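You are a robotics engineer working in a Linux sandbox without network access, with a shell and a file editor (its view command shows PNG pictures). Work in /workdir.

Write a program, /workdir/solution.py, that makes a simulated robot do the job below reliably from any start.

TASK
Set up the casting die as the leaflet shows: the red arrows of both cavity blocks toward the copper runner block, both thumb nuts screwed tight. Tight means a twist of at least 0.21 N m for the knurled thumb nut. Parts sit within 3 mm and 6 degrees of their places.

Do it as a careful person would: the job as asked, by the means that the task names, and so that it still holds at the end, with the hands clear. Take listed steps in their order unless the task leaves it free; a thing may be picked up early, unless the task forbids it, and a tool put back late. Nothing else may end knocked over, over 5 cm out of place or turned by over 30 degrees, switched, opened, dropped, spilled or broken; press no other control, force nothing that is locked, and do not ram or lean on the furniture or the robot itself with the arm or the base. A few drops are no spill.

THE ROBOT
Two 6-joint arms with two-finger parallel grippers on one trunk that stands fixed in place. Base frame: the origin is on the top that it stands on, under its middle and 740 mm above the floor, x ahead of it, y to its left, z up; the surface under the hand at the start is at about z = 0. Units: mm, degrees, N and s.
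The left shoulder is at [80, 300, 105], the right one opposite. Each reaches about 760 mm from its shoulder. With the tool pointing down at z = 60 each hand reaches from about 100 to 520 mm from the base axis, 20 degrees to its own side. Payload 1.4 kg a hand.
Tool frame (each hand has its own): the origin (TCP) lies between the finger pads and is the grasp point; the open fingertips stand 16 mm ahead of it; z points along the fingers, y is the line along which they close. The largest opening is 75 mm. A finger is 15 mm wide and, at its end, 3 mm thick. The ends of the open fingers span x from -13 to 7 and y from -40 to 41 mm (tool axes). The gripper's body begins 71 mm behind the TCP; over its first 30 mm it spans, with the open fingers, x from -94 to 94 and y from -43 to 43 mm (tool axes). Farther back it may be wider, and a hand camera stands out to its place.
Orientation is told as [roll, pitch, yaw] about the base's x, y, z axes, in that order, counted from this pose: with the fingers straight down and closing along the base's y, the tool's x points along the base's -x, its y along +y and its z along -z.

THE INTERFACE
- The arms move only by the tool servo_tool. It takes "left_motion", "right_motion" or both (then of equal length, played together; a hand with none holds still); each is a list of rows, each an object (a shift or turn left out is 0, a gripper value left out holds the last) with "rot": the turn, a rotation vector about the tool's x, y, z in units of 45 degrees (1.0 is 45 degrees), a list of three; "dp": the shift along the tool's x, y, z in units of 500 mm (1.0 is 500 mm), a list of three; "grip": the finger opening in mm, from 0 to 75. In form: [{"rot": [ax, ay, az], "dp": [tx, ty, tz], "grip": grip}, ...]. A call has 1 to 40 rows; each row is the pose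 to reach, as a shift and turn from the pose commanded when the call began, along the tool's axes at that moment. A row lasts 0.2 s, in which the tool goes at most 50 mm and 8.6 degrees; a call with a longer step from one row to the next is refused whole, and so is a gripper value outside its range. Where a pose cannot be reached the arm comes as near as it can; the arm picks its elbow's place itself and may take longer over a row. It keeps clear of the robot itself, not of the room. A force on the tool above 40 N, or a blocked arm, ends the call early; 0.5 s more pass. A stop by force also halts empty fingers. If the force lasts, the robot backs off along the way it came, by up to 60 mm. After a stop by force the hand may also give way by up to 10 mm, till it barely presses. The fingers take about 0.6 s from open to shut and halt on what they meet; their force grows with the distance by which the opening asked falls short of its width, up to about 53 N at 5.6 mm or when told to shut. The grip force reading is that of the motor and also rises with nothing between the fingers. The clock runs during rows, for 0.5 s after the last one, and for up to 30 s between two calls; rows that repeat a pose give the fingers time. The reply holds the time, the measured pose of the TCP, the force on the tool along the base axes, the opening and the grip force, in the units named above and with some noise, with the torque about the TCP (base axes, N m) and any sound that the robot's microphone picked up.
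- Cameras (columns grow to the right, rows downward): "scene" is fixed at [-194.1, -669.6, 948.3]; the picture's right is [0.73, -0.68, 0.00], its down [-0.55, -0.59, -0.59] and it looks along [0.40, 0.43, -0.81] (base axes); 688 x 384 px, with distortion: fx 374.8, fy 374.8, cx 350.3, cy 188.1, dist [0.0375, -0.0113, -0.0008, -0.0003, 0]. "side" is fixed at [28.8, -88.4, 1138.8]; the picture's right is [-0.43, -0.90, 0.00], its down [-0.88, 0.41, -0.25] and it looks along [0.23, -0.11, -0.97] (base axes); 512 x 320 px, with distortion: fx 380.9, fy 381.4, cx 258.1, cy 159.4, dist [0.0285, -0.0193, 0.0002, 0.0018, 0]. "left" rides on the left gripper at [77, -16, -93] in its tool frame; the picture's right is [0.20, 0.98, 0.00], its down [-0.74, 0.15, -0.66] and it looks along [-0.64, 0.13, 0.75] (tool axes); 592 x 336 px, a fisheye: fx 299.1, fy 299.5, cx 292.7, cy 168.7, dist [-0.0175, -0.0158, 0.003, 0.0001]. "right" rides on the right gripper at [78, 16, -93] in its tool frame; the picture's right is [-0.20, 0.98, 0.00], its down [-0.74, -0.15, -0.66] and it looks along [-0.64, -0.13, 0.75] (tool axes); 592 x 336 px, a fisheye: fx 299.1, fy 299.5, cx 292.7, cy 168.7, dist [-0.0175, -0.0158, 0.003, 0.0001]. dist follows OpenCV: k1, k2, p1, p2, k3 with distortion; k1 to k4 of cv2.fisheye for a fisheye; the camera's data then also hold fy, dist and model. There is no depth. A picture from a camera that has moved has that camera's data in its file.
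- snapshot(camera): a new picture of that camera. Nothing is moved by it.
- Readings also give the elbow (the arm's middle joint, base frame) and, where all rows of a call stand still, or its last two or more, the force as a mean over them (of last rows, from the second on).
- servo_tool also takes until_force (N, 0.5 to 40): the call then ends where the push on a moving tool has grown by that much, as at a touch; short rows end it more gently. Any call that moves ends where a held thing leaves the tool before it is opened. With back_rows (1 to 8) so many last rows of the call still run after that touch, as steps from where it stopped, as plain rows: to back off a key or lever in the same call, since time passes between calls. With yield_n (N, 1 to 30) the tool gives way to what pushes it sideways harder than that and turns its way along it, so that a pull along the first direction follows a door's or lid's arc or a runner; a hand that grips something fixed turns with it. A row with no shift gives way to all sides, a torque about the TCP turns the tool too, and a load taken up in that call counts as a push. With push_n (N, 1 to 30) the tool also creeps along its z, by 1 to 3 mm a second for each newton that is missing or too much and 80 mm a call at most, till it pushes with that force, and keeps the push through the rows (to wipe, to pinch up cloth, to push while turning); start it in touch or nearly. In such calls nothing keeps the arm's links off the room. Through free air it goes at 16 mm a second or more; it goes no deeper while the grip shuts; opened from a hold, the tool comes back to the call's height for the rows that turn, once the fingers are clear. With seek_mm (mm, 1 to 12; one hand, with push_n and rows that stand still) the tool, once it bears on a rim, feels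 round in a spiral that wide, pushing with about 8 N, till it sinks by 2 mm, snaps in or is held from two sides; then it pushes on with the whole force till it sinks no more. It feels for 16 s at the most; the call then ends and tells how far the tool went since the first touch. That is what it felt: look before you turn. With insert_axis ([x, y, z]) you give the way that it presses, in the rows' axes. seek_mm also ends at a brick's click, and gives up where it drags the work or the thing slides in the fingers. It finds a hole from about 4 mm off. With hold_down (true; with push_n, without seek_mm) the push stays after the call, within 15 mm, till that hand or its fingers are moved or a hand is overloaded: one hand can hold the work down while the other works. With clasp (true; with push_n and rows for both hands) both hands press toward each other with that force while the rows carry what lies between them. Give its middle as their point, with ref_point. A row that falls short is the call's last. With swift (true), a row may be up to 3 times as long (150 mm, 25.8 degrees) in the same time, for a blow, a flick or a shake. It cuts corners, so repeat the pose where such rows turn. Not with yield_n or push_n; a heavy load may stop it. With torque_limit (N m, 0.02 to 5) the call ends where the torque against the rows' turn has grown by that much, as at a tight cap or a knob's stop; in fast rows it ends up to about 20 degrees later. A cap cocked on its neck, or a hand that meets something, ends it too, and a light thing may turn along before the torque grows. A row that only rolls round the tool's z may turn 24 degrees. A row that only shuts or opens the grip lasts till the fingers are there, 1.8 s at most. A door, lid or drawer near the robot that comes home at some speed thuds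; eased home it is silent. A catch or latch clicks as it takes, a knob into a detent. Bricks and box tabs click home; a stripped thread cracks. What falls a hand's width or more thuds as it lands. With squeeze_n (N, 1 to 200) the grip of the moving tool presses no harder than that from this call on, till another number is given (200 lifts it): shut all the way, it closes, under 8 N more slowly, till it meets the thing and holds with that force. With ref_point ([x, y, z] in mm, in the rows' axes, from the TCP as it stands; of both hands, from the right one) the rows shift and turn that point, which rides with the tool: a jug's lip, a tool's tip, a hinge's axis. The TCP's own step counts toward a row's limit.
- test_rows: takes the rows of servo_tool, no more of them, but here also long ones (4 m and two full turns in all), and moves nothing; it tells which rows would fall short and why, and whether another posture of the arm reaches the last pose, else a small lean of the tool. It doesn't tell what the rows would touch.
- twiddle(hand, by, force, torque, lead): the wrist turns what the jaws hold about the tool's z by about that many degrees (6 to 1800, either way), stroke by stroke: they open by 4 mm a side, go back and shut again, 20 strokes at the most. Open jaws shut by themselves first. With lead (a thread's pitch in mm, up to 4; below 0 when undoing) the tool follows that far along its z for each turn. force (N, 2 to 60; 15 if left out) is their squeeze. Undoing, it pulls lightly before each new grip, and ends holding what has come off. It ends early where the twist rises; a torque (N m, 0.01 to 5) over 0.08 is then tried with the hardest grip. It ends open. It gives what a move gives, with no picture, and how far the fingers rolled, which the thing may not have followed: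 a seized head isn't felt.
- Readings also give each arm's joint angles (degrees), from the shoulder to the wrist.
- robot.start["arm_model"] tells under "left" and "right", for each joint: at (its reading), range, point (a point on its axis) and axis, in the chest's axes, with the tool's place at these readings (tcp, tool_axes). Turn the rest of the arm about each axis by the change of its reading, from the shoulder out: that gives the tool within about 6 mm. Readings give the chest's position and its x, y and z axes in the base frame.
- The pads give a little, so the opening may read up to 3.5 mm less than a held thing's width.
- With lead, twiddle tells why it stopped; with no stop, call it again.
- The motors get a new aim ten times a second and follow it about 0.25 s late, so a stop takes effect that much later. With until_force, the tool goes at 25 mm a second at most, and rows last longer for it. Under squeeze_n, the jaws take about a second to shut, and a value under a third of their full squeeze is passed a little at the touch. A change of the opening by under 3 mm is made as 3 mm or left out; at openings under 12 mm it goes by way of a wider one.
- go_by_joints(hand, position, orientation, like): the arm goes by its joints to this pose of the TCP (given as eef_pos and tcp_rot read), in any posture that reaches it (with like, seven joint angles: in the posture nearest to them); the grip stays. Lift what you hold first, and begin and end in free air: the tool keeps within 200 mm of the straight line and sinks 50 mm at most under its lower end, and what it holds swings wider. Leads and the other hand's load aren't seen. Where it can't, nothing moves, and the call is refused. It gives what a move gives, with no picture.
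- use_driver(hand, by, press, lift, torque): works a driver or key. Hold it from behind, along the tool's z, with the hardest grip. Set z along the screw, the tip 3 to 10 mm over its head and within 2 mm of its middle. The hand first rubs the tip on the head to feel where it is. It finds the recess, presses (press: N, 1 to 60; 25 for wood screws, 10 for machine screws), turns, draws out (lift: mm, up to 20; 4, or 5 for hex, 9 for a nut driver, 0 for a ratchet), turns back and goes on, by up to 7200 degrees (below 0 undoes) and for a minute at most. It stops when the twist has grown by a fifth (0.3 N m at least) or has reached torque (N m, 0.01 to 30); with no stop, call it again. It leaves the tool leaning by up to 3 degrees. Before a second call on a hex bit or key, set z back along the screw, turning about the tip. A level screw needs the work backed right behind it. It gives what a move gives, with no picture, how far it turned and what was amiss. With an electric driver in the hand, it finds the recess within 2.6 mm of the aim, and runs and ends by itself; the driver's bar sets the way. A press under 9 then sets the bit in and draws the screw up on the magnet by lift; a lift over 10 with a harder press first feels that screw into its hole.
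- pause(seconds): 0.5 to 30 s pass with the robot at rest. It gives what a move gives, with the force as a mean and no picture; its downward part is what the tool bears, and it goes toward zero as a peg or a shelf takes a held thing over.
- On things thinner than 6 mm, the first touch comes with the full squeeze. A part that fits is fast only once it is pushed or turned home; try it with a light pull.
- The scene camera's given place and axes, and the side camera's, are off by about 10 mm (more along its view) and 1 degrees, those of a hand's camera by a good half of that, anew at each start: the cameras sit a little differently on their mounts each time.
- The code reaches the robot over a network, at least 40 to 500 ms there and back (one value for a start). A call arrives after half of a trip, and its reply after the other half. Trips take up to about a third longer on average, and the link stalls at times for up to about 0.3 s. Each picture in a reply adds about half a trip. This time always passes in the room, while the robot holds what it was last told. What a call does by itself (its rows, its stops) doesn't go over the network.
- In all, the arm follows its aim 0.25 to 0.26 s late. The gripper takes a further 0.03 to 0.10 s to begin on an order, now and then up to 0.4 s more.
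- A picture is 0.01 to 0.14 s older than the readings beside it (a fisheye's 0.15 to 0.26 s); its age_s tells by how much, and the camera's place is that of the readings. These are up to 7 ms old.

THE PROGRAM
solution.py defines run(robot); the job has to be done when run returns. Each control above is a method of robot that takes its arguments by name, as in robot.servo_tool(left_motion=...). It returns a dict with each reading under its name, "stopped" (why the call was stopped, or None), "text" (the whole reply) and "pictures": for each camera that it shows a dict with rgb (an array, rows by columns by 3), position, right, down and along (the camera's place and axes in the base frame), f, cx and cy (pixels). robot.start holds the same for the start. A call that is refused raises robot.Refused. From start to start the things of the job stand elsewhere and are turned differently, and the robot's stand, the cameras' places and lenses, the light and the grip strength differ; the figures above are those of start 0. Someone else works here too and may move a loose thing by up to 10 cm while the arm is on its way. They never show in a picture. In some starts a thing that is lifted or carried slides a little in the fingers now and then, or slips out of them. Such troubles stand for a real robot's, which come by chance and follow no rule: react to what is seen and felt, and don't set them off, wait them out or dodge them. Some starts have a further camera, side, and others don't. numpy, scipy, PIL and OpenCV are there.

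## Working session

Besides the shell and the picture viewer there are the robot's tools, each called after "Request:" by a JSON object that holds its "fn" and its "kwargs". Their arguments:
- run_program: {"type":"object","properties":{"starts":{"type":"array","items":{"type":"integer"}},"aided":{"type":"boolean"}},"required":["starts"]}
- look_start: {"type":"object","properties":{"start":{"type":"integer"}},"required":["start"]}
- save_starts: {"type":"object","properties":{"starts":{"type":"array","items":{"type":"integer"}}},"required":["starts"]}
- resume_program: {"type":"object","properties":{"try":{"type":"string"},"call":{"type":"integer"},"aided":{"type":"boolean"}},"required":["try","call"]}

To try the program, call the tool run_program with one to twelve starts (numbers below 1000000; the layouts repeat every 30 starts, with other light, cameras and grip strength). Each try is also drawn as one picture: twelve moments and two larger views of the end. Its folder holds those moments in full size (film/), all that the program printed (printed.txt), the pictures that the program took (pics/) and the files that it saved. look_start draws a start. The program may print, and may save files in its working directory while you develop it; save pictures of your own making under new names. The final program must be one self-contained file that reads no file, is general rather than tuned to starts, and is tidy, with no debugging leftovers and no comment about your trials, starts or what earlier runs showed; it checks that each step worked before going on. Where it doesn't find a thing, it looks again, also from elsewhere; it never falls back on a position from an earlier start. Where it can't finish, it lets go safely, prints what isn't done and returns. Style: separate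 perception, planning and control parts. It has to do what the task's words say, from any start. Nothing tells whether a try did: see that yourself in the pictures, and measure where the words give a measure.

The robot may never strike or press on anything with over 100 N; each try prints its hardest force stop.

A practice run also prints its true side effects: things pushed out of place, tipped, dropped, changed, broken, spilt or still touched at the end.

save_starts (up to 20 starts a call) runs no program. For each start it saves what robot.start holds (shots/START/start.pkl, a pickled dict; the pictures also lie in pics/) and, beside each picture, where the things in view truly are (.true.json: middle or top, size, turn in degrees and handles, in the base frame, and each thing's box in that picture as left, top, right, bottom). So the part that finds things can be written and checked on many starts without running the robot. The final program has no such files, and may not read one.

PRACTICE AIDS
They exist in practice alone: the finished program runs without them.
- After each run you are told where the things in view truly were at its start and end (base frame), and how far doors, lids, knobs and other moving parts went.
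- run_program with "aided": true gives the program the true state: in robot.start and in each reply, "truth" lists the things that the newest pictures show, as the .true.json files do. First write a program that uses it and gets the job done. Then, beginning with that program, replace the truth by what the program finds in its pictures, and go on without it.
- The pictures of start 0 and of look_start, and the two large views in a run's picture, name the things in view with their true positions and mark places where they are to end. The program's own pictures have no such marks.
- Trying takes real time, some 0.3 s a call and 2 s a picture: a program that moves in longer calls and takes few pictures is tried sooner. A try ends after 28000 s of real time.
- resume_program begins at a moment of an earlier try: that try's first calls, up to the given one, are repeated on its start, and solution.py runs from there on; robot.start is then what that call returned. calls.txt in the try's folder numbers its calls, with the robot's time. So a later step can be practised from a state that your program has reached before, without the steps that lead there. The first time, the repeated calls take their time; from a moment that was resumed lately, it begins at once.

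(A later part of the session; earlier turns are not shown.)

```bash
cd /workdir && cat src/52_planner.py src/50_space.py
```

```text
# ======================================================================================
# Planning: grasps
# ======================================================================================

PITCHES = (0, -10, 10, -20, 20, -30, 30, -37, 37, -42)
MOST_SLANT = 38.0
FINGERTIP_ENDS = np.array([-4.4, 6.7])    # along the tool's x


def toppled(pose):
    return 20 < tilt_of(pose)


def grasp_of(kind, closing, pitch, lean=0.0):
    """The tool's pose in a standing body's frame. A pitched hand holds it higher, by as much as the fingertips dip."""
    dip = heading(abs(pitch)) @ (kind.bite, FINGERTIP_ENDS[1]) - kind.bite
    return (shift(z=kind.grip_height + max(dip - 0.5, 0)) @ turn(z=closing) @ turn(x=lean) @ tool_attitude(0, pitch)
            @ shift(z=kind.bite - FINGERTIP))


def turning_grasp(kind, closing, pitch):
    """A grasp in which a body can be turned over: the fingertips keep off every side that it may lie on."""
    attitude = tool_attitude(closing, pitch)
    point = np.array([0, 0, kind.grip_height]) if kind.round else kind.middle
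    across, ahead = attitude[:3, 0], attitude[:3, 2]
    to_sides = np.array(kind.size) / 2 - np.sign(ahead) * (point - kind.middle) - 2

    def bite(aside):
        ends = np.outer(aside + FINGERTIP_ENDS, across * np.sign(ahead)).max(axis=0)
        return min(kind.bite, *((to_sides - ends)[abs(ahead) > 0.1] / abs(ahead[abs(ahead) > 0.1])))

    aside = max((-1.15, -3.3, 1.0), key=bite)
    return shift(*point) @ attitude @ shift(aside, 0, bite(aside) - FINGERTIP)


def closings_of(kind):
    return np.arange(0, kind.period, 90) if not kind.round and kind.size[0] < OPEN - 5 else kind.closings


# The grasps to choose from, each with a cost of its own and the least that its slant will add to that.

@lru_cache
def fitting_grasps(kind):
    return [(grasp_of(kind, closing, pitch), 0.0, abs(pitch) / 12)
            for pitch, closing in itertools.product(PITCHES[:1 if kind is NUT else None], kind.closings)]


@lru_cache
def plain_grasps(kind):
    return [(grasp_of(kind, closing, pitch), 3.0 * (closing not in kind.closings), abs(pitch) / 12)
            for pitch, closing in itertools.product(PITCHES, closings_of(kind))]


@lru_cache
def awkward_grasps(kind):
    """Grasps that are steeply pitched or not square to the body, for one that can't be reached otherwise."""
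    askew = [(0, 0), (0, 12), (0, -12)] + [(twist, lean) for twist in (15, -15) for lean in (0, 12, -12) if not kind.round]
    grasps = [(grasp_of(kind, closing + twist, pitch, lean), (abs(twist) + abs(lean)) / 6, abs(pitch) / 12)
              for (twist, lean), pitch, closing in itertools.product(askew, PITCHES + (42, -46, 46), closings_of(kind))]
    return [each for each in grasps if width_across(kind, each[0]) < OPEN - 5]


@lru_cache
def turning_grasps(kind):
    pitches = [pitch for pitch in np.arange(-180, 180, 7.5) if abs(pitch) <= 90 or not kind.reversible]
    return [(turning_grasp(kind, closing, pitch), 3.0 * (closing not in kind.closings), 0.0)
            for pitch, closing in itertools.product(sorted(pitches, key=abs), closings_of(kind))]


def skew_of(kind, grasp):
    """By how much the line along which the fingers close is not square to the body's sides."""
    line = np.abs(grasp[:2, 1])
    return np.arccos(min(length(line) if kind.round else line.max(), 1)) / RAD


def width_across(kind, grasp):
    cos, sin = heading(skew_of(kind, grasp))
    return (kind.size[np.abs(grasp[:2, 1]).argmax()] + np.ptp(FINGERTIP_ENDS) * sin) / cos


def depth_of(kind, pose, grasp):
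    """How far the fingertips reach below a body's top."""
    tips = apply(pose @ grasp, [(x, 0, FINGERTIP) for x in FINGERTIP_ENDS])
    return apply(pose, kind.shape.corners)[:, 2].max() - tips[:, 2].min()


def lift_for(kind, pose, grasp):
    return max(42.0 if kind is PILLAR else 32.0, depth_of(kind, pose, grasp) + 14)


def tipped(kind, pose, grasp):
    """The pose in which a body is let go of: short of its rest, if that spares the hand a steep slant."""
    tool = pose @ grasp
    slant = np.arctan2(tool[2, 0], -tool[2, 2]) / RAD
    spared = np.clip(slant - np.clip(slant, -MOST_SLANT, MOST_SLANT), -kind.tipping, kind.tipping)
    return kind.on_floor(tool @ turn(y=-spared) @ inverse(grasp)) if spared else pose


# ======================================================================================
# Planning: moves
# ======================================================================================


@dataclass
class Move:
    """A body's way to a goal in one grip."""
    body: Body
    side: str
    grasp: np.ndarray            # the tool's pose in the body's frame
    goal: np.ndarray
    spin: np.ndarray             # the turn at the goal that makes no difference to the body's looks
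    opening: float
    seat: Seat
    cost: float = 0.0
    strain: float = 0.0          # the part of the cost that falls at the goal
    postures: tuple = ()         # the arm's, at both ends

    @property
    def width(self):
        return width_across(self.body.kind, self.grasp)

    @property
    def askew(self):
        return skew_of(self.body.kind, self.grasp) > 3


def cheapest(moves):
    return min(filter(None, moves), key=lambda move: move.cost, default=None)


class Planner:
    """Chooses the arm and the grasp for each part, and free places where a part can change hands.

    `hampering(side, joints)` tells what the robot's guard against meeting itself costs at a posture.
    """

    def __init__(self, world, bench, parked, hampering):
        self.world, self.bench, self.parked, self.hampering = world, bench, parked, hampering
        self.notes = {side: [] for side in SIDES}
        self.known = {}

    def note(self, side, joints, cost):
        """Keeps in mind that there was a trouble at a posture."""
        self.notes[side].append((joints, cost))

    def toll(self, side, joints):
        """What the guard and earlier troubles add to a posture's cost."""
        noted = sum(cost for other, cost in self.notes[side] if np.abs(other - joints).max() < 3.5)
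        return noted + self.hampering(side, joints)

    def recall(self, key, work):
        """Works a thing out only once while a move is being chosen."""
            self.known[key] = work()

    def effort(self, space, tools, gap):
        """What it costs to bring the hand through these poses, and the postures at both ends; inf if it can't."""
        postures = []
        for tool in tools:
            postures.append(self.world.solve(space.side, tool, postures[-1] if postures else None, margin=4.5))
            if postures[-1] is None:
                return np.inf, ()
        ends, cramp = (postures[0], postures[-1]), 0.0
        for joints in ends:
            room, below = space.room(joints, gap)
            if min(room, below) < 1.5:
                return np.inf, ()
            cramp = max(cramp, 12 / room + max(0, 5 - below) / 2 + max(0, 12 - space.chain.slack(joints)) ** 2 / 30)
        joints, tool = postures[0], tools[0]
        reach = space.chain.radius(tool[:3, 3]) / 200 + max(0, 72 - joints[2]) / 12 + max(0, joints[2] - 125) / 8
        return cramp + reach + (180 - tilt_of(tool)) / 24 + abs(tool[2, 1]) * 15 + abs(joints[5]) / 200, ends

    def best_way(self, body, side, grasps, gap, pose, seat=None, leaving=False):
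        """Of grasps that look alike, the cheapest for taking a body at a pose or `leaving` it there: cost, posture, grasp."""
        def tools(grasp):
            if seat:
                return [pose @ shift(*point) @ grasp for point in [(0, 0, 0), *seat.lane[::-1]]]
            tool = (tipped(body.kind, pose, grasp) if leaving else pose) @ grasp
            return [tool, shift(z=lift_for(body.kind, pose, grasp)) @ tool]

        def choose():
            space = self.recall((body, side), lambda: Space(self.world, self.bench, side, body, self.parked))
            options = [(*self.effort(space, tools(grasp), gap), grasp) for grasp in grasps
                       if abs((pose @ grasp)[2, 1]) < 0.25 and (pose @ grasp)[2, 2] < (-0.45 if leaving else -0.66)]
            best = (np.inf, None, None)
            for cost, ends, grasp in sorted(options, key=lambda option: option[0]):
                for joints in ends:
                    cost += self.toll(side, joints) if cost < best[0] else 0
                if cost < best[0]:
                    best = (cost, ends[0], grasp)
            return best

        return self.recall((body, side, grasps[0].tobytes(), gap, pose.tobytes(), seat, leaving), choose)

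    def direct(self, body, pose, goal, grasps, seat=None):
        """The best move that takes a body from a pose to a goal in one of these grasps, or None."""
        kind, best = body.kind, None
        for side in sorted(SIDES, key=lambda side: self.world.chains[side].radius(pose[:3, 3])):
            for spare, (grasp, cost, slant) in itertools.product((20, 11), grasps):
                cost, bound = cost + (spare < 20), best.cost if best else np.inf
                if cost + slant + 3 > bound:
                    continue
                width, alike = width_across(kind, grasp), kind.spins @ grasp
                opening = min(width + spare, OPEN)
                taking, start, take = self.best_way(body, side, alike, opening, pose)
                if cost + taking + 1.5 < bound:
                    strain, end, leave = self.best_way(body, side, alike, width + 10, goal, seat, leaving=True)
                    if cost + taking + strain < bound:
                        best = Move(body, side, take, goal, leave @ inverse(take), opening, seat, cost + taking + strain,
                                    strain, (start, end))
        return best

    def to_seat(self, body, pose, seat):
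        """The move that takes a body from a pose straight to a seat, or None. Only a pillar need not stand for it."""
        if toppled(pose) and body.kind is not PILLAR:
            return None
        grasps = (turning_grasps if toppled(pose) else fitting_grasps)(body.kind)
        return self.direct(body, pose, self.goal_of(seat), grasps, seat)

    def goal_of(self, seat):
        return self.world.pose(self.world.of_kind(BOLSTER)[0]) @ seat.pose

    def free_places(self, body, toward, count):
        """Places on the bare bench with room round them, those near a point first."""
        reach = length(body.kind.size) / 2
        places = self.bench.bare(reach + 15)[:, :2]
        others = np.vstack([apply(self.world.pose(other), other.kind.shape.probes)
                            for other in self.world.bodies if other is not body] + [self.world.trunk.probes])
        places = places[places[:, 0] > 60]
        room = cdist(places, others[:, :2]).min(axis=1) - reach
        places, room = places[room > 18], room[room > 18]
        chosen = []
        for index in np.argsort(np.linalg.norm(places - toward[:2], axis=1) - 4 * np.minimum(room, 45)):
            if len(chosen) < count and all(length(places[index] - other) > 45 for other in chosen):
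                chosen.append(places[index])
        return chosen

    def poses_at(self, kind, rest, place):
        """The poses in which a body may be laid on a place in one of its rests."""
        ahead = self.world.chains["left" if place[1] > 0 else "right"].bearing(place)
        yaws = np.arange(0, 360, 90) if any(rest) else [0] if kind.round else np.arange(0, kind.period, 45)
        return [kind.resting(rest, *place[:2], ahead + yaw) for yaw in yaws]

    def sites(self, body, rests, toward, count):
        return (self.poses_at(body.kind, rest, place) for rest in rests for place in self.free_places(body, toward, count))

    def via(self, body, grasps, sites, onward):
        """The best move to the first of these sites that will do; `onward` tells what is left to pay after a move."""
        for site in sites:
            moves = [self.direct(body, self.world.pose(body), goal, grasps) for goal in site]
            move = cheapest(replace(move, cost=move.cost + onward(move)) for move in moves if move)
            if move and move.cost < np.inf:
                return move
        return None

    def relay(self, body, seat, grasps, most_strain=np.inf, rest=STANDING):
        """A move to a free place from which the body can be taken to its seat, or None."""
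        def onward(first):
            second = self.to_seat(body, first.goal, seat)
            return second.cost if second and second.strain < most_strain else np.inf

        toward = np.array([230.0, (self.world.pose(body)[1, 3] + 2 * self.goal_of(seat)[1, 3]) / 3])
        return self.via(body, grasps, self.sites(body, [rest], toward, 14), onward)

    def beside(self, body):
        """A handy point for the arm on a body's side of the bench."""
        return np.array([280.0, np.clip(self.world.pose(body)[1, 3], -450, 450)])

    def aside(self, body, grasps, away=40):
        """A move that stands a body on a free place some way from where it is, or None."""
        def onward(move):
            return 0 if move.strain < 12 and length((move.goal - self.world.pose(body))[:2, 3]) >= away else np.inf

        return self.via(body, grasps, self.sites(body, [STANDING], self.beside(body), 8), onward)

    def righting(self, body, seat):
        """A move that stands a toppled body up, or else lays it so that the next move can; or None."""
        kind, grasps = body.kind, turning_grasps(body.kind)

        def onward(first):
            goals = self.poses_at(kind, STANDING, apply(first.goal, kind.middle))
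            second = cheapest(self.direct(body, first.goal, goal, grasps) for goal in goals)
            return second.cost if second else np.inf

        if kind is PILLAR:
            return self.relay(body, seat, grasps, rest=kind.rests[0])
        return self.aside(body, grasps, 0) or self.via(body, grasps, self.sites(body, kind.sides, self.beside(body), 5), onward)

    def set_down(self, body, side):
        """A move that sets a held body on a free place."""
        self.known = {}
        kind, tool = body.kind, self.world.pose(side)
        grasp = inverse(self.world.pose(body)) @ tool
        gap = width_across(kind, grasp) + 10
        for site in self.sites(body, [STANDING, *kind.sides], tool[:3, 3], 25):
            ways = [(*self.best_way(body, side, kind.spins @ grasp, gap, goal, leaving=True), goal) for goal in site]
            cost, _, leave, goal = min(ways, key=lambda way: way[0])
            if cost < 14:
                return Move(body, side, grasp, goal, leave @ inverse(grasp), OPEN, None)
        raise Trouble(f"there is no place to set the {kind.name} down")

    def neighbours(self, body, within):
        """The loose bodies near a body, the nearest first."""
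        gaps = {other: cdist(*(apply(self.world.pose(each), each.kind.shape.probes) for each in (body, other))).min()
                for other in self.world.bodies if other is not body and other.kind in LOOSE and not other.fitted}
        return sorted((other for other in gaps if gaps[other] < within), key=gaps.get)

    def out_of_the_way(self, body):
        return self.aside(body, (turning_grasps if toppled(self.world.pose(body)) else plain_grasps)(body.kind))

    def toward(self, body, seat, direct):
        """The next move of a body toward a seat: the direct one, unless the arm would work under needless strain."""
        kind, goal = body.kind, self.goal_of(seat)
        if toppled(self.world.pose(body)):
            return direct or self.righting(body, seat)
        for rider in self.neighbours(body, 25) if kind is PLATE else []:
            if apply(self.world.pose(rider), rider.kind.shape.corners)[:, 2].min() > PLATE.size[2] / 2:
                return self.out_of_the_way(rider) or self.aside(rider, awkward_grasps(rider.kind))
        if kind is PILLAR:
            seated = (self.to_seat(other, self.world.pose(other), seat) for other in self.world.of_kind(PILLAR) if other.fitted)
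            return direct or cheapest(seated) or self.relay(body, seat, plain_grasps(kind))
        easiest = direct and self.to_seat(body, goal, seat)
        if direct and (not easiest or direct.strain < easiest.strain + 3):
            return direct
        return self.relay(body, seat, plain_grasps(kind), direct.strain - 2 if direct else np.inf) or direct

    def next_move(self, bodies, seats):
        """The next move toward filling one of these seats with one of these bodies."""
        self.known = {}
        direct = {(body, seat): self.to_seat(body, self.world.pose(body), seat) for body, seat in itertools.product(bodies, seats)}

        def cost(pair):
            way = length((self.world.pose(pair[0]) - self.goal_of(pair[1]))[:3, 3])
            return direct[pair].cost if direct[pair] else 22 + way / 100

        pairs = min((list(zip(bodies, order)) for order in itertools.permutations(seats, len(bodies))),
                    key=lambda pairs: sum(map(cost, pairs)))
        moves = itertools.chain(
            (self.toward(*pair, direct[pair]) for pair in sorted(direct, key=lambda pair: (pair not in pairs, cost(pair)))),
            (self.out_of_the_way(neighbour) for body in bodies for neighbour in self.neighbours(body, 20)),
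            (self.aside(body, awkward_grasps(body.kind)) for body in bodies),
            (self.out_of_the_way(neighbour) for body in bodies for neighbour in self.neighbours(body, 60)))
        move = next(filter(None, moves), None)
        if not move:
            raise Stuck(f"no way is found to take the {bodies[0].kind.name} to its place")
        return move
# ======================================================================================
# Planning: free space
# ======================================================================================

MAST = mast_shape()
ROOMY = 25.0
LINK_RADIUS = 42.0
HIGH_POSTURE = np.array([0.0, -5, 85, 80, 90, 0])


def raised(joints, share):
    return joints + (HIGH_POSTURE - joints) * share * np.array([0, 1, 1, 1, 1, 0])


def distance_between(shape, pose, other, other_pose):
    relative = inverse(other_pose) @ pose
    return min(other.nearest(apply(relative, shape.probes), ROOMY), shape.nearest(apply(inverse(relative), other.probes), ROOMY))


class Space:
    """What stands in one arm's way at the moment."""

    def __init__(self, world, bench, side, without=None, parked=None):
        """The body `without` is left out; with `parked`, the other arm is taken to be in its posture there."""
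        self.world, self.bench, self.side, self.chain = world, bench, side, world.chains[side]
        self.things = [(body.kind.shape, world.pose(body))
                       for body in world.bodies if body.parent != side and body is not without]
        other = opposite(side)
        posture = parked[other] if parked else world.postures[other][0]
        self.things.append((hand_shape(OPEN), world.true_forward(other, posture)[0]))
        self.other_spine = world.chains[other].spine(posture)
        self.middles = np.array([apply(pose, np.mean(shape.bounds, axis=0)) for shape, pose in self.things])
        self.radii = np.array([length(np.ptp(shape.bounds, axis=0)) / 2 for shape, _ in self.things])

    def room_of(self, shape, pose):
        """How far a shape is from everything but the bench's top."""
        points = apply(pose, shape.probes)
        room = min(self.world.trunk.nearest(points, ROOMY), self.bench.room(points),
                   cdist(points[::3], self.other_spine).min() - LINK_RADIUS)
        for index in np.flatnonzero(cdist(self.middles, points[::3]).min(axis=1) < self.radii + ROOMY):
            room = min(room, distance_between(shape, pose, *self.things[index]))
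        return room

    def room(self, joints, gap, load=None):
        """The room round the arm, its hand and its load (a shape and its pose in the hand), and the room below them."""
        tool = self.world.true_forward(self.side, joints)[0]
        spine, hand = self.chain.spine(joints), hand_shape(2 * round(gap / 2))
        flanks = (spine[2:, None] + LINK_RADIUS * np.array([[1, 0, 0], [0, 1, 0], [0, -1, 0], [0, 0, -1]])).reshape(-1, 3)
        room = min(self.bench.room(flanks), cdist(spine, self.other_spine).min() - 2 * LINK_RADIUS,
                   MAST.nearest(spine, 2 * LINK_RADIUS) - LINK_RADIUS + 10)
        below = np.inf
        for shape, pose in [(hand, tool)] + ([(load[0], tool @ load[1])] if load else []):
            room = min(room, self.room_of(shape, pose),
                       shape.nearest(apply(inverse(pose), spine[:7]), 2 * LINK_RADIUS) - LINK_RADIUS + 12)
            below = min(below, apply(pose, shape.corners)[:, 2].min())
        return room, below

    def room_along(self, corners, gap, load, enough):
        """The least room on the straight ways between postures; near both ends less is needed."""
        path = np.vstack([corners[:1]] + [self.chain.steps(a, b, 22) for a, b in zip(corners, corners[1:])])
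        places = np.array([self.chain.pose(joints)[:3, 3] for joints in path])
        turned = np.minimum(np.abs(path - path[0]).max(axis=1), np.abs(path - path[-1]).max(axis=1))
        away = np.maximum(cdist(places, places[[0, -1]]).min(axis=1), turned)
        least = ROOMY
        for index in np.random.default_rng(0).permutation(np.arange(1, len(path) - 1)):
            least = min(least, min(self.room(path[index], gap, load)) + max(0, 16 - away[index] / 3))
            if least < enough:
                break
        return least

    def route(self, start, end, gap, load=None, passes=None):
        """Postures that lead from one to another in free air, the lowest way first; None if there is none.

        `passes` tells whether the robot would go by such postures.
        """
        best_room, best, refusals = -np.inf, [], 0

        def detours():
            yield []
            for shares in sorted(itertools.product((0.12, 0.3, 0.6, 1.0), repeat=2), key=sum):
                yield [raised(start, shares[0]), raised(end, shares[1])]
            random = np.random.default_rng(0)
            for count in range(500):
                first, along, last = random.random(3)
                corners = np.array([raised(start, first), raised(start + (end - start) * along, 1), raised(end, last)])
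                if count > 60 and count % 3 and len(best) == 3:
                    corners = best
                sizes = random.choice((0, 0.3, 1), (3, 1)) * (15, 15, 15, 10, 5, 40)
                yield np.clip(corners + random.normal(size=(3, 6)) * sizes, *(self.chain.limits + (6, -6)).T)

        for detour in detours():
            if len(detour) == 3 and len(best) < 3 and best_room <= 3:
                best_room = -np.inf
            room = self.room_along([start, *detour, end], gap, load, best_room)
            if room > max(best_room, 3) and passes and not passes([*detour, end]):
                refusals += 1
            elif room > best_room:
                best_room, best = room, detour
            if best_room > 18 or (best_room > 12 and len(detour) > 2) or refusals > 30:
                break
        return [*best, end] if best_room > 3 else None
```

```bash
cd /workdir && cat src/64_fitting.py src/66_screwing.py src/68_scout.py src/70_job.py
```

```text
# ======================================================================================
# Control: fitting a part into the die
# ======================================================================================

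JOSTLED = np.array([0.3, 0.3, 0, 0, 0, 0.15])


class Fitting:
    """Brings the part that a hand holds into its seat."""

    def __init__(self, hand, move):
        self.hand, self.world, self.body, self.seat, self.spin = hand, hand.world, move.body, move.seat, move.spin
        self.die = self.world.of_kind(BOLSTER)[0]

    @property
    def frame(self):
        return self.world.pose(self.die) @ self.seat.pose

    def tool_for(self, pose):
        return self.hand.holding(self.frame @ pose @ self.spin)

    def offset(self):
        """The twist by which the part is off its seat."""
        return to_twist(inverse(self.frame) @ self.world.pose(self.body) @ inverse(self.spin))

    def hover_for(self, stages):
        first = stages[0]
        x = self.seat.lane[-1][0] or first.place[0]
        return Stage((x, first.place[1], self.seat.lane[-1][2]), first.lean).pose

    def ways(self):
        """The variants of the seat's stages that the arm can play, the roomiest first."""
        hand, rated = self.hand, []
        space = Space(self.world, hand.bench, hand.side)
        for variant in self.seat.variants:
            for share in (1.0, 0.6, 0.0):
                stages = [stage.mapped(variant, share) for stage in self.seat.stages]
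                postures = [self.world.solve(hand.side, self.tool_for(pose), hand.arm.goal, margin=3.5)
                            for pose in (self.hover_for(stages), stages[0].pose)]
                if all(joints is not None for joints in postures):
                    room = min(*space.room(postures[1], hand.arm.gap), 8)
                    if room > 1 or not share:
                        rated.append((30 * share + room + min(hand.arm.chain.slack(postures[0]), 15) / 3, stages))
                        break
        return [stages for _, stages in sorted(rated, key=lambda pair: -pair[0])[:4]]

    def approach(self):
        hand = self.hand
        hand.fly(hand.posture_for(self.tool_for(shift(*self.seat.lane[0])), near=False))
        self.world.shake(self.die, JOSTLED)
        hand.see_load(self.die)
        hand.settle(*(self.tool_for(shift(*point)) for point in self.seat.lane[:-1]), stride=4)

    def attempt(self, stages):
        """One try at the fit; returns whether the part went in."""
        hand, hover = self.hand, self.hover_for(stages)
        hand.ease(self.tool_for(shift(*self.seat.lane[-1])), stride=3, fading=0)
        for _ in range(3):
            hand.settle(self.tool_for(hover))
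            hand.see_load(self.die)
            if np.all(np.abs(self.offset() - to_twist(hover))[:3] < (1.2, 1.2, 2.5)):
                break
        for stage in stages:
            hand.ease(self.tool_for(stage.pose), push=self.frame[:3, :3] @ stage.push, stay=stage.stay, stride=2,
                      fading=2 * (stage is stages[-1]))
            if stage is stages[-1]:
                hand.see_load(self.die)
            if self.offset()[2] > stage.ceiling:
                return False
        return length(self.offset()[:2]) < 3

    def insert(self):
        self.approach()
        for stages in itertools.islice(itertools.cycle(self.ways()), 6):
            with contextlib.suppress(Barred):
                if self.attempt(stages):
                    return
        raise Trouble(f"the {self.body.kind.name} doesn't go in")

    def let_go(self):
        """Lets go of the part, which from now on counts as a piece of the die."""
        height = self.offset()[2] if self.body.kind is NUT else 0.0
        self.hand.release(self.die, self.frame @ shift(z=height), IN_SEAT)
        self.seat.body, self.body.fitted = self.body, True

    def leave(self):
        """Lets go and draws back; returns whether the part is seen in its place."""
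        hand, out = self.hand, self.tool_for(shift(z=self.seat.lane[0][2]))
        self.let_go()
        hand.ease(out, stride=4, fading=2)
        return hand.look(self.body).get(self.body, True)
# ======================================================================================
# Control: screwing a nut down
# ======================================================================================

THREAD_PITCH = 1.25
ROLL_STEP = 7.0
ROUND_NUT = NUT.size[0] + 14        # the opening in which the fingers come and go
LIGHT_SQUEEZE, HARD_SQUEEZE = 11, 46
TIGHT, SURELY_TIGHT = 0.21, 0.32    # N m


class Screwing:
    """Turns a nut that is on its stud, stroke by stroke.

    The pads slip round the nut at about 0.01 N m for each newton of squeeze, so they act as a clutch.
    """

    def __init__(self, hand, seat):
        self.hand, self.arm, self.world, self.seat, self.nut = hand, hand.arm, hand.world, seat, seat.body
        self.twist = 0.0

    @property
    def frame(self):
        return self.world.pose(self.nut.parent) @ self.seat.pose

    @property
    def height(self):
        return (inverse(self.frame) @ self.world.pose(self.nut))[2, 3]

    def tool_for(self, yaw, lift=0.0):
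        return self.frame @ shift(z=self.height + lift - 2) @ grasp_of(NUT, yaw, 0)

    def sweep(self):
        """The yaws and postures of the longest clockwise stroke round the nut."""
        side, space = self.hand.side, Space(self.world, self.hand.bench, self.hand.side, self.nut)
        ahead = self.arm.chain.bearing(self.frame[:3, 3]) - yaw_of(self.frame)
        runs = [[]]
        for yaw in ahead + np.arange(128, -129, -ROLL_STEP):
            joints = self.world.solve(side, self.tool_for(yaw), runs[-1][-1][1] if runs[-1] else None, margin=5)
            if joints is not None and space.room(joints, ROUND_NUT)[0] > 3 and self.arm.hampering(joints) < np.inf:
                runs[-1].append((yaw, joints))
            else:
                runs.append([])
        longest = max(runs, key=len)
        if len(longest) < 5:
            raise Trouble(f"the {side} hand has no room to turn the nut")
        return [yaw for yaw, _ in longest], [joints for _, joints in longest]

    @property
    def at_nut(self):
        return length((self.world.pose(self.hand.side) - self.tool_for(0))[:3, 3]) < 12

    def look(self):
        self.world.shake(self.nut, np.array([0, 0, 1.0, 0, 0, 0]))
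        self.hand.look(self.nut)

    def reach(self):
        """Brings the open fingers round the nut."""
        yaws, _ = self.sweep()
        yaw = yaws[len(yaws) // 2]
        self.hand.fly(self.hand.posture_for(self.tool_for(yaw, 36), near=False), ROUND_NUT)
        self.look()
        self.hand.settle(self.tool_for(yaw, 22))
        self.look()
        self.hand.settle(self.tool_for(yaw))

    def leave(self):
        if self.at_nut:
            self.hand.ease(shift(z=36) @ self.world.pose(self.hand.side), stride=4, fading=2)

    def wind_back(self):
        """Turns the open hand to the start of a stroke; returns the stroke's postures."""
        _, postures = self.sweep()
        nearest = np.abs(np.array(postures) - self.arm.goal).max(axis=1).argmin()
        self.hand.check(self.arm.travel(postures[nearest::-1], stride=6.1 * ROLL_STEP))
        self.hand.settle()
        self.look()
        return postures

    def turn(self, postures):
        """Turns through these postures; returns the twist that is felt at the end, or None if the pads let go."""
        finished = self.arm.travel(postures[1:], push=DOWN, stride=6.1 * ROLL_STEP)
        self.hand.sync()
        if not finished:
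            return None
        lag = self.arm.goal - self.arm.joints + self.arm.give(self.arm.goal, DOWN)
        by_lag = STIFFNESS * lag @ (postures[-1] - postures[-2]) / ROLL_STEP
        return (by_lag + self.arm.torque[2] - JOINT_FRICTION_TORQUE) / 2

    def let_go(self):
        self.hand.check(self.arm.grip(NUT.size[0] + 11))

    def stroke(self):
        """One light stroke; returns how far that takes a free nut down."""
        postures = self.wind_back()
        self.hand.check(self.arm.grip(0, LIGHT_SQUEEZE))
        self.turn(postures)
        self.let_go()
        return (len(postures) - 1) * ROLL_STEP / 360 * THREAD_PITCH

    def run_down(self):
        """Runs the nut down to just above its washer."""
        spare = self.height + 6
        while self.height > 2.1:
            spare -= self.stroke()
            if spare < 0:
                raise Trouble("the nut doesn't run down")

    def snug(self):
        self.look()
        left = self.height + 0.6
        while left > 0:
            left -= self.stroke()

    def tighten(self):
        """Turns with a hard grip till a firm twist is felt twice."""
        felt = []
        for squeeze in (HARD_SQUEEZE,) * 3 + (FULL_SQUEEZE,) * 3:
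            postures = self.wind_back()
            self.hand.check(self.arm.grip(0, squeeze))
            for first in range(0, len(postures) - 3, 3):
                twist = self.turn(postures[first:first + 4])
                if twist is None:
                    break
                felt.append(twist)
                self.twist = sorted([0.0] + felt[-4:])[-2]
                if self.twist > SURELY_TIGHT:
                    break
            self.let_go()
            if self.twist > SURELY_TIGHT:
                return
        if self.twist < TIGHT:
            raise Trouble("the nut doesn't get tight")
# ======================================================================================
# Control: looking round
# ======================================================================================

# Poses to look from, the inner ones first: bearing (outward), radius, height, roll (outward), pitch.
VIEWS = [(-10, 220, 150, 0, 0), (-30, 330, 190, 0, -15), (-30, 200, 145, -60, 0), (-70, 200, 145, -40, 0),
         (0, 200, 145, -110, 0), (0, 200, 145, -60, 0), (0, 200, 145, 110, 0), (15, 200, 145, 60, 0),
         (35, 330, 190, 0, -15), (60, 290, 145, -110, 0), (90, 290, 145, -110, 0), (60, 330, 190, 0, -15),
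         (75, 200, 145, 60, 0)]
MORE_VIEWS = [(bearing, radius, 135, roll, pitch) for bearing in (-55, -20, 15, 50, 85)
              for radius, roll, pitch in ((240, 30, 0), (420, -20, -20))]
PARKINGS = [(bearing, 170, 150, 0, 0) for bearing in (45, 30, 15, 0)]


class Scout:
    """Moves the hands' cameras about to find things, and keeps the idle arm out of the way."""

    def __init__(self, hands, world, eyes, bench):
        self.hands, self.world, self.eyes, self.bench = hands, world, eyes, bench
        self.parked = {side: self.posture(side, PARKINGS[-1]) for side in SIDES}

    def posture(self, side, view):
        bearing, radius, height, roll, pitch = view
        chain, outward = self.world.chains[side], 1 if side == "left" else -1
        return chain.solve(chain.polar(bearing * outward, radius, height, roll * outward, pitch))

    def park(self, side):
        if np.abs(self.hands[side].arm.goal - self.parked[side]).max() > 1:
            self.hands[side].fly(self.parked[side])

    def hand(self, side):
        """A hand to work with, once the other one is parked."""
        self.park(opposite(side))
        return self.hands[side]

    def hampering(self, side, joints):
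        """What the robot's guard costs at a posture, with the other arm parked."""
        return self.hand(side).arm.hampering(joints) if self.hands[side].arm.near_itself(joints) else 0.0

    def survey(self):
        """Looks over the whole bench. Close looks at the die then tell each arm's errors, so that small things can be placed."""
        pictures = self.sweep()
        self.eyes.take_landmarks(pictures, LANDMARKS)
        self.chart(pictures)
        places = [self.world.pose(body)[:3, 3] for kind in LANDMARKS for body in self.world.of_kind(kind)]
        close = [picture for side in SIDES for place in places[:1] for picture in self.look_round(place, side)]
        self.eyes.take_landmarks(close, LANDMARKS)
        for side in SIDES:
            self.eyes.calibrate(side, close + pictures)
        self.world.loosen(4)
        self.read(close + pictures)
        self.chart(close + pictures)
        self.search(LANDMARKS + LOOSE + (PILLAR,))

    def sweep(self):
        """Pictures from all round with both hands, keeping to where the bench has been seen to reach."""
        pictures = []
        for side, hand in self.hands.items():
            hand.arm.jump(self.parked[side])
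            hand.sync()
        for side, hand in self.hands.items():
            for view in VIEWS:
                joints = self.posture(side, view)
                if Space(self.world, self.bench, side).room_along([hand.arm.goal, joints, joints], OPEN, None, 15) > 15:
                    hand.check(hand.arm.travel([joints]))
                    pictures.append(hand.picture())
                    self.bench.take(pictures[-1], self.eyes)
            self.park(side)
        return pictures

    def chart(self, pictures):
        """Maps the bench afresh and chooses where the arms wait."""
        self.bench.forget()
        for picture in pictures:
            self.eyes.enter(picture)
            self.bench.take(picture, self.eyes)
        self.bench.find_clutter(self.world)
        self.sync()
        for side in SIDES:
            space = Space(self.world, self.bench, side)
            self.parked[side] = max((self.posture(side, view) for view in PARKINGS), key=lambda joints: space.room(joints, OPEN)[0])

    def sync(self):
        for hand in self.hands.values():
            hand.sync()

    def follow(self, pictures, bodies=None):
        for picture in pictures:
            self.eyes.enter(picture)
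            picture.shown = self.eyes.follow(picture, self.world.bodies if bodies is None else bodies)
        self.sync()

    def read(self, pictures, strays=(), near=None, fallen=False):
        """Finds in these pictures what is missing, and returns it. The kinds `strays` may lie in any way."""
        world, eyes = self.world, self.eyes
        self.follow(pictures)
        known = list(world.bodies)
        eyes.take_landmarks(pictures, world.missing(LANDMARKS))
        eyes.take_pillars(pictures)
        for kind in world.missing(strays) if fallen else []:
            eyes.take_stray(pictures, kind, near)
        eyes.take_loose(pictures, world.missing(LOOSE))
        for kind in world.missing(strays) if not fallen else []:
            eyes.take_stray(pictures, kind, near)
        found = [body for body in world.bodies if body not in known]
        self.follow(pictures, found)
        return found

    def visit(self, side, postures):
        """The pictures from those of these postures that can be reached."""
        pictures, hand = [], self.hand(side)
        for joints in postures:
            if joints is not None and min(Space(self.world, self.bench, side).room(joints, OPEN)) > 15:
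                corners = not hand.arm.hampering(joints) and hand.way_to(joints, OPEN)
                if corners:
                    hand.fly(joints, OPEN, corners)
                    pictures.append(hand.picture())
        return pictures

    def look_round(self, point, side=None):
        """Pictures of a place from three sides."""
        side = side or min(SIDES, key=lambda side: abs(self.world.chains[side].radius(point) - 280))
        chain, postures = self.world.chains[side], []
        space = Space(self.world, self.bench, side, parked=self.parked)
        for roll in (-75, 0, 75):
            options = (chain.solve(chain.polar(chain.bearing(point), max(chain.radius(point) - back, 190), height, roll * share, pitch))
                       for back, height, share, pitch in itertools.product((0, 70, 150), (115, 150), (1, 0.4), (0, -20)))
            postures.append(next((joints for joints in options if joints is not None and min(space.room(joints, OPEN)) > 15), None))
        return self.visit(side, postures)

    def search(self, kinds, near=None, fallen=False):
        """Looks for the missing things of these kinds: round a place, at the plate, and then all over the bench."""
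        world = self.world
        places = [] if near is None else [near]
        places += [world.middle(plate) for plate in world.of_kind(PLATE) if not plate.fitted]
        for place in places:
            if world.missing(kinds):
                self.read(self.look_round(place), kinds, place, fallen)
        sides = sorted(SIDES, key=lambda side: world.chains[side].radius(places[0]) if places else 0)
        for views, side in itertools.product((MORE_VIEWS, VIEWS), sides):
            if world.missing(kinds):
                for body in self.read(self.visit(side, [self.posture(side, view) for view in views]), kinds, None, fallen):
                    self.look_closer(body, fallen)

    def look_closer(self, body, fallen):
        """Finds a loose body afresh from near by, where it shows better how it lies."""
        place = self.world.middle(body)
        pictures = self.look_round(place) if body.kind in LOOSE or toppled(self.world.pose(body)) else []
        if len(pictures) > 1:
            self.world.lose(body)
            self.read(pictures, [body.kind], place, fallen)

    def refind(self, body):
        """Looks for a body that is no longer followed.

        If it turns up just where it was, it is hard to see. If that goes on, what is there may be something else.
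        """
        place, known = apply(body.origin, body.kind.middle), list(self.world.bodies)
        if body.trust > 1.3:
            with self.eyes.doubting(place):
                self.search([body.kind], place, body.fallen)
        self.search([body.kind], place, body.fallen)
        for found in self.world.of_kind(body.kind):
            if found not in known:
                unmoved = length(self.world.middle(found) - place) < 6
                found.fallen, found.trust = body.fallen or unmoved, min(body.trust * 1.25, 1.6) if unmoved else 1.0
# ======================================================================================
# The job
# ======================================================================================

MOST_TROUBLES = 7


class Job:
    def __init__(self, robot):
        arms = {side: Arm(robot, side) for side in SIDES}
        first = robot.start["pictures"]
        mounts = {side: inverse(arm.reading) @ camera_pose(first[side]) for side, arm in arms.items()}
        self.world = World({side: arm.chain for side, arm in arms.items()}, mounts)
        eyes, bench = Eyes(self.world), Bench()
        self.hands = {side: Hand(arm, self.world, eyes, bench) for side, arm in arms.items()}
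        self.scout = Scout(self.hands, self.world, eyes, bench)
        self.planner = Planner(self.world, bench, self.scout.parked, self.scout.hampering)
        self.steps = leaflet()
        self.nuts = {}
        for side, arm in arms.items():
            eyes.find_fingers(Picture(first[side], side, (arm.joints, np.zeros(6)), arm.gap))

    def do(self):
        self.scout.survey()
        self.work()

    def work(self):
        for seats in self.steps:
            self.persist(self.fill, seats)
        first, second = self.steps[-1]
        for seat, action in ((second, Screwing.snug), (first, Screwing.snug), (first, Screwing.tighten),
                             (second, Screwing.tighten), (first, Screwing.tighten)):
            self.persist(self.screw, seat, action)

    def persist(self, action, *arguments):
        """Does a step; after a trouble it puts things in order and goes on."""
        trouble, patience = None, MOST_TROUBLES
        while patience > 0:
            try:
                if trouble:
                    self.recover(trouble)
                return action(*arguments)
            except Stuck:
                raise
            except Trouble as caught:
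                print(f"Trouble: {caught}")
                trouble, patience = caught, patience - caught.gravity
        raise trouble

    def recover(self, trouble):
        if trouble.lost in self.world.bodies:
            self.world.lose(trouble.lost)
        for die in self.world.of_kind(BOLSTER):
            self.world.shake(die, 5 * JOSTLED)
        self.free_hands()
        if trouble.lost:
            self.scout.refind(trouble.lost)

    def free_hands(self):
        """Draws the hands up out of the work and sets down what they hold."""
        for hand in self.hands.values():
            hand.back_off()
        for side, hand in self.hands.items():
            if hand.load:
                self.put_down(self.planner.set_down(hand.load, side))

    def put_down(self, move):
        if not self.scout.hand(move.side).put_down(move):
            move.body.fallen = True
            self.world.lose(move.body)
            self.scout.refind(move.body)

    def loose(self, kind):
        """The bodies of a kind that are not fitted yet; they are looked for if there are none."""
        if all(body.fitted for body in self.world.of_kind(kind)):
            self.scout.search([kind])
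        bodies = [body for body in self.world.of_kind(kind) if not body.fitted]
        if not bodies:
            raise Stuck(f"no {kind.name} is found")
        return bodies

    def fill(self, seats):
        """Fills the seats of one step of the leaflet."""
        self.loose(BOLSTER)
        for _ in range(12):
            free = [seat for seat in seats if not seat.body]
            if not free:
                return
            self.leave_nuts()
            move = self.planner.next_move(self.loose(free[0].kind), free)
            try:
                self.carry_out(move, seats)
            except Barred:
                self.planner.note(move.side, move.postures[move.body.parent == move.side], np.inf)
                raise
            except Trouble as trouble:
                for joints in move.postures if not trouble.lost else ():
                    self.planner.note(move.side, joints, 2.0)
                raise
        raise Trouble(f"the {seats[0].kind.name} doesn't get to its place")

    def carry_out(self, move, seats):
        hand = self.scout.hand(move.side)
        hand.take(move)
        for seat in seats:
            if seat.body is move.body:
                seat.body, move.body.fitted = None, False
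        if not move.seat:
            return self.put_down(move)
        fitting = Fitting(hand, move)
        fitting.insert()
        if move.body.kind is NUT:
            fitting.let_go()
            self.nuts[move.seat] = Screwing(hand, move.seat)
            self.persist(self.screw, move.seat, Screwing.run_down)
        elif not fitting.leave():
            self.confirm(move.seat)

    def confirm(self, seat):
        """Looks at a seat from other sides; a part that isn't seen there counts as lost."""
        body = seat.body
        pictures = self.scout.look_round(self.world.pose(body)[:3, 3])
        self.scout.follow(pictures)
        verdicts = [picture.shown[body] for picture in pictures if body in picture.shown]
        if verdicts and not any(verdicts):
            seat.body = None
            raise Trouble(f"the {body.kind.name} isn't in its seat", body)

    def screw(self, seat, action):
        screwing = self.nuts[seat]
        if not screwing.at_nut:
            self.leave_nuts()
            self.scout.hand(screwing.hand.side)
            screwing.reach()
        action(screwing)

    def leave_nuts(self):
        for screwing in self.nuts.values():
            screwing.leave()

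    def undone(self):
        left = [f"{seat.kind.name} not in place" for seats in self.steps for seat in seats if not seat.body]
        tight = sum(screwing.twist >= TIGHT for screwing in self.nuts.values())
        return left + ["thumb nut not tight"] * (NUT.count - tight)

    def withdraw(self):
        self.free_hands()
        for side in SIDES:
            self.scout.park(side)


def run(robot):
    job = Job(robot)
    for action in (job.do, job.withdraw):
        try:
            action()
        except Trouble as trouble:
            print(f"Stopped: {trouble}")
    print("Not done: " + ", ".join(job.undone()) if job.undone() else "The die is set up.")
```

```bash
cd /workdir && cat src/26_die.py && cat dev/dbg.py | head -120 && grep -n "hampering\|passes(\|\.test(" -r src dev/*.py t*.py | grep -v "^src/60\|^dev/x1[12]"
```

```text
# ======================================================================================
# Models: the die
# ======================================================================================


@dataclass
class Stage:
    """A moment of fitting a part, told in the frame of its seat."""
    place: tuple
    lean: tuple = (0, 0)         # how far its sides toward x and y are lowered, in degrees
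    push: tuple = (0, 0, 0)
    stay: int = 0
    ceiling: float = np.inf      # a part that is still higher than this afterwards is caught on something

    @property
    def pose(self):
        return shift(*self.place) @ turn(-self.lean[1], self.lean[0])

    def mapped(self, matrix, lean_share):
        return replace(self, place=(*matrix @ self.place[:2], self.place[2]), lean=lean_share * matrix @ self.lean,
                       push=(*matrix @ self.push[:2], self.push[2]))


def entry(height, lean, slide, back=2.0):
    """The fits are close and have no lead-in. So the part comes down leaning and a little short of its
    place, its low edge dips in, and it is slid on till the walls have lined it up."""
    return [Stage((*-back * np.sign(slide), height - 3.5), lean, stay=1),
            Stage((0, 0, height - 2), lean, (*slide, -2.5), 6)]


def upright(height, slide=(0, 0)):
    return [Stage((0, 0, height), (0, 0), (*slide, -2.5), 2, height + 3.5)]


def home(ceiling=1.8):
    return [Stage((0, 0, 0), (0, 0), (0, 0, -5), 4, ceiling)]


def centred():
    """The end of a loose fit, where nothing but the hand keeps the part in the middle."""
    return home(np.inf) + [Stage((0, 0, 0), (0, 0), (0, 0, -0.7), 4, 3)]


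EITHER_SIDE = [np.diag([1, y]) for y in (1, -1)]
ANY_CORNER = [np.diag([x, y]) for x in (1, -1) for y in (1, -1)]
ANY_WAY = [turn(z=angle)[:2, :2] for angle in range(0, 360, 45)]


@dataclass(eq=False)
class Seat:
    """A part's place on the bolster. Its x points toward the middle of the die."""
    kind: Kind
    x: float
    z: float
    lane: list                   # points that lead down to just over the die
    stages: list
    variants: list               # the mirrorings and turns in which the stages can be played
    body: object = None

    @property
    def pose(self):
        return flat(self.x, 0, 180 if self.x > 0 else 0, self.z)


def leaflet():
    """The steps of the leaflet after the bolster, each with the seats that it fills."""
    def pair(kind, x, *more):
        return [Seat(kind, x, *more), Seat(kind, -x, *more)]

    against_copper = [Stage((0, -2, 11), (0, 5), (1, 0, 0), 2), Stage((0, -2, 5), (0, 5), (1, 0, -1.5)),
                      Stage((0, 0, 4), (0, 5), (0.7, 2, -2.5), 6)]
    onto_stud = entry(30, (-12, 0), (1.0, 0), 2.0) + upright(24, (0.5, 0))
    return [
        [Seat(COPPER, 0, 10, [(0, 0, 40), (0, 0, 22)],
              entry(12, (8, 5), (0.5, 2)) + entry(6, (8, 1), (2, 0.5), 1.0) + upright(1, (1, 0)) + home(), ANY_CORNER)],
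        pair(CAVITY, 49.5, 16, [(14, 0, 56), (-4, 0, 44), (-4, 0, 17)], against_copper + upright(1) + home(), EITHER_SIDE),
        pair(CORE, 49.5, 28, [(0, 0, 38), (0, 0, 18)],
             entry(5.8, (4, 10), (1.3, 1.3), 1.5) + upright(1, (0.5, 0.5)) + home(), ANY_CORNER),
        pair(COVER, 49.5, 36, [(9, 0, 34), (0, 0, 22)], [Stage((-0.5, 0, 9), (-3.5, 0), (0, 0, -2), 4)] + home(), EITHER_SIDE[:1]),
        pair(PILLAR, PILLAR_X, 6, [(-10, 0, 42), (0, 0, 26)],
             entry(16, (10, 0), (1.0, 0), 2.0) + upright(10, (0.5, 0)) + home(4), ANY_WAY),
        [Seat(PLATE, 0, 48, [(0, 0, 62), (0, 0, 52)],
              entry(42, (0, -9), (0, 2), 1.5) + upright(34, (0, 0.7)) + upright(15) + home(), EITHER_SIDE)],
        [Seat(BUSH, 0, 48, [(0, 0, 45), (0, 0, 21)], entry(12, (8, 0), (0.7, 0), 1.0) + upright(5) + centred(), ANY_WAY)],
        [Seat(CONE, 0, 65, [(0, 0, 38), (0, 0, 17)], entry(7, (6, 0), (0.7, 0), 1.0) + upright(1) + centred(), ANY_WAY)],
        pair(WASHER, STUD_X, 60, [(0, 0, 50), (0, 0, 39)], onto_stud + centred(), ANY_WAY),
        pair(NUT, STUD_X, 72, [(0, 0, 38), (0, 0, 27)], entry(18, (-10, 0), (1.0, 0), 2.0) + upright(12) + upright(6.5), ANY_WAY),
    ]
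def _wrap(cls,name,after):
    f=getattr(cls,name)
    def g(s,*a,**k):
        r=f(s,*a,**k);after(s,r,*a,**k);return r
    setattr(cls,name,g)
def _n(): return _R[0].base+len(_R[0].log)
def _fl(x): return '['+' '.join(f'{v:.1f}' for v in x)+']'
_cur=[None]
def _look(s,r,*b):
    if b: draw(s,str(_n()),b)
    L(' ',_n(),'look',sum(r.values()),'/',len(r),' '.join(_ms.get(k,'-') for k in b),'MISS' if b and not r.get(b[0]) else '',_fl(_cur[0].offset()) if _cur[0] else '',f'gap {s.arm.gap} w {s.arm.weight:.1f}')
_ms={}
def _m(s,r,p,b): _ms[b]=f'{r.support:.2f}/{r.seen:.2f}' if r else '-'
_wrap(Eyes,'match',_m)
_hl=Hand.look
def _pre(s,*b):
    f=io.BytesIO();_P(f).dump((0,(s.world,s.side,s.arm.posture,s.arm.gap,b)));open(f'ck_look{_n()+1}.pkl','wb').write(_zl.compress(f.getvalue(),1))
    return _hl(s,*b)
import io,re
Hand.look=_pre
_wrap(Hand,'look',_look)
def _ease(s,r,*a,**k):
    if _cur[0] and 'push' in k: L('   ',_n(),'stage',_fl(_cur[0].offset()),_fl(s.arm.force))
_wrap(Hand,'ease',_ease)
def _init(s,r,*a): _cur[0]=s
_wrap(Fitting,'__init__',_init)
_take=Hand.take
def _t(s,m):
    _cur[0]=None;L(_n(),'TAKE',m.body.kind.name,m.side,'pitch',round(180-tilt_of(m.grasp)),'tilt',round(tilt_of(s.world.pose(m.body))),'ASKEW'*bool(m.askew),'cost',round(m.cost,1),round(m.strain,1),'seat' if m.seat else 'relay',_fl(s.world.pose(m.body)[:3,3]));_take(s,m)
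Hand.take=_t
_wrap(Fitting,'attempt',lambda s,r,st:L('  attempt',r,_fl(st[0].lean)))
def L(*a):
    with open('trace.txt','a') as f: print(*a,file=f)
_job=[None]
def _hook(cls,name):
    f=getattr(cls,name)
    def g(s,*a,**k):
        _job[0]=s;s.planner.known={};save(s,str(_n()));return f(s,*a,**k)
    setattr(cls,name,g)
_hook(Job,'loose')
_rc=Job.recover
def _recover(s,t):
    _cur[0]=None;L(_n(),'TROUBLE',t);print('  at',_n());s.planner.known={};save((s,t),'t'+str(_n()));return _rc(s,t)
Job.recover=_recover
_wrap(Screwing,'turn',lambda s,r,p:L('   ',_n(),'turn',len(p),r and round(r,2),'h',round(s.height,1),s.arm.torque[2],s.arm.squeeze))
_wrap(Screwing,'__init__',lambda *a:_cur.__setitem__(0,None))
_wrap(Screwing,'tighten',lambda s,r:L(_n(),'TIGHT',round(s.twist,2)))
_wrap(Hand,'put_down',lambda s,r,m:L(' ',_n(),'PUT',bool(r),_fl(m.goal[:3,3]),round(tilt_of(m.goal))))
def _found(s,r,p,strays=(),near=None,fallen=False):
    if strays: L(' ',_n(),'READ',len(p),fallen,[(b.kind.name,_fl(s.world.middle(b)),round(tilt_of(s.world.pose(b)))) for b in r])
_wrap(Scout,'read',_found)
_rf=Scout.refind
def _refind(s,b):
    _cur[0]=None;save((_job[0],b),'r'+str(_n()));return _rf(s,b)
Scout.refind=_refind
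_call=Arm.call
def _c(s,*a,**k):
    _call(s,*a,**k)
    if s.reply['stopped']: L(' ',_n(),'STOPPED',s.reply['stopped'])
    m=re.search(r'out of reach.*?\((.*?)\)',s.reply['text'])
    if m: L(' ',_n(),'SHORT',m[1][:90])
    for l in s.reply['text'].split('\n'):
        if re.search('sound|heard|thud|click',l): L(' ',_n(),'SOUND',l[:90])
Arm.call=_c
src/62_hand.py:75:            arm.goal, joints, max(arm.gap, opening or 0), self.carried, lambda corners: arm.passes(arm.path_by(corners), opening))
src/66_screwing.py:40:            if joints is not None and space.room(joints, ROUND_NUT)[0] > 3 and self.arm.hampering(joints) < np.inf:
src/68_scout.py:36:    def hampering(self, side, joints):
src/68_scout.py:38:        return self.hand(side).arm.hampering(joints) if self.hands[side].arm.near_itself(joints) else 0.0
src/68_scout.py:114:                corners = not hand.arm.hampering(joints) and hand.way_to(joints, OPEN)
src/52_planner.py:134:    `hampering(side, joints)` tells what the robot's guard against meeting itself costs at a posture.
src/52_planner.py:137:    def __init__(self, world, bench, parked, hampering):
src/52_planner.py:138:        self.world, self.bench, self.parked, self.hampering = world, bench, parked, hampering
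src/52_planner.py:149:        return noted + self.hampering(side, joints)
src/70_job.py:17:        self.planner = Planner(self.world, bench, self.scout.parked, self.scout.hampering)
src/50_space.py:95:            if room > max(best_room, 3) and passes and not passes([*detour, end]):
dev/x10.py:10:            if not m or m.cost>11 or job.scout.hand(m.side).arm.hampering(m.postures[0]): continue
```

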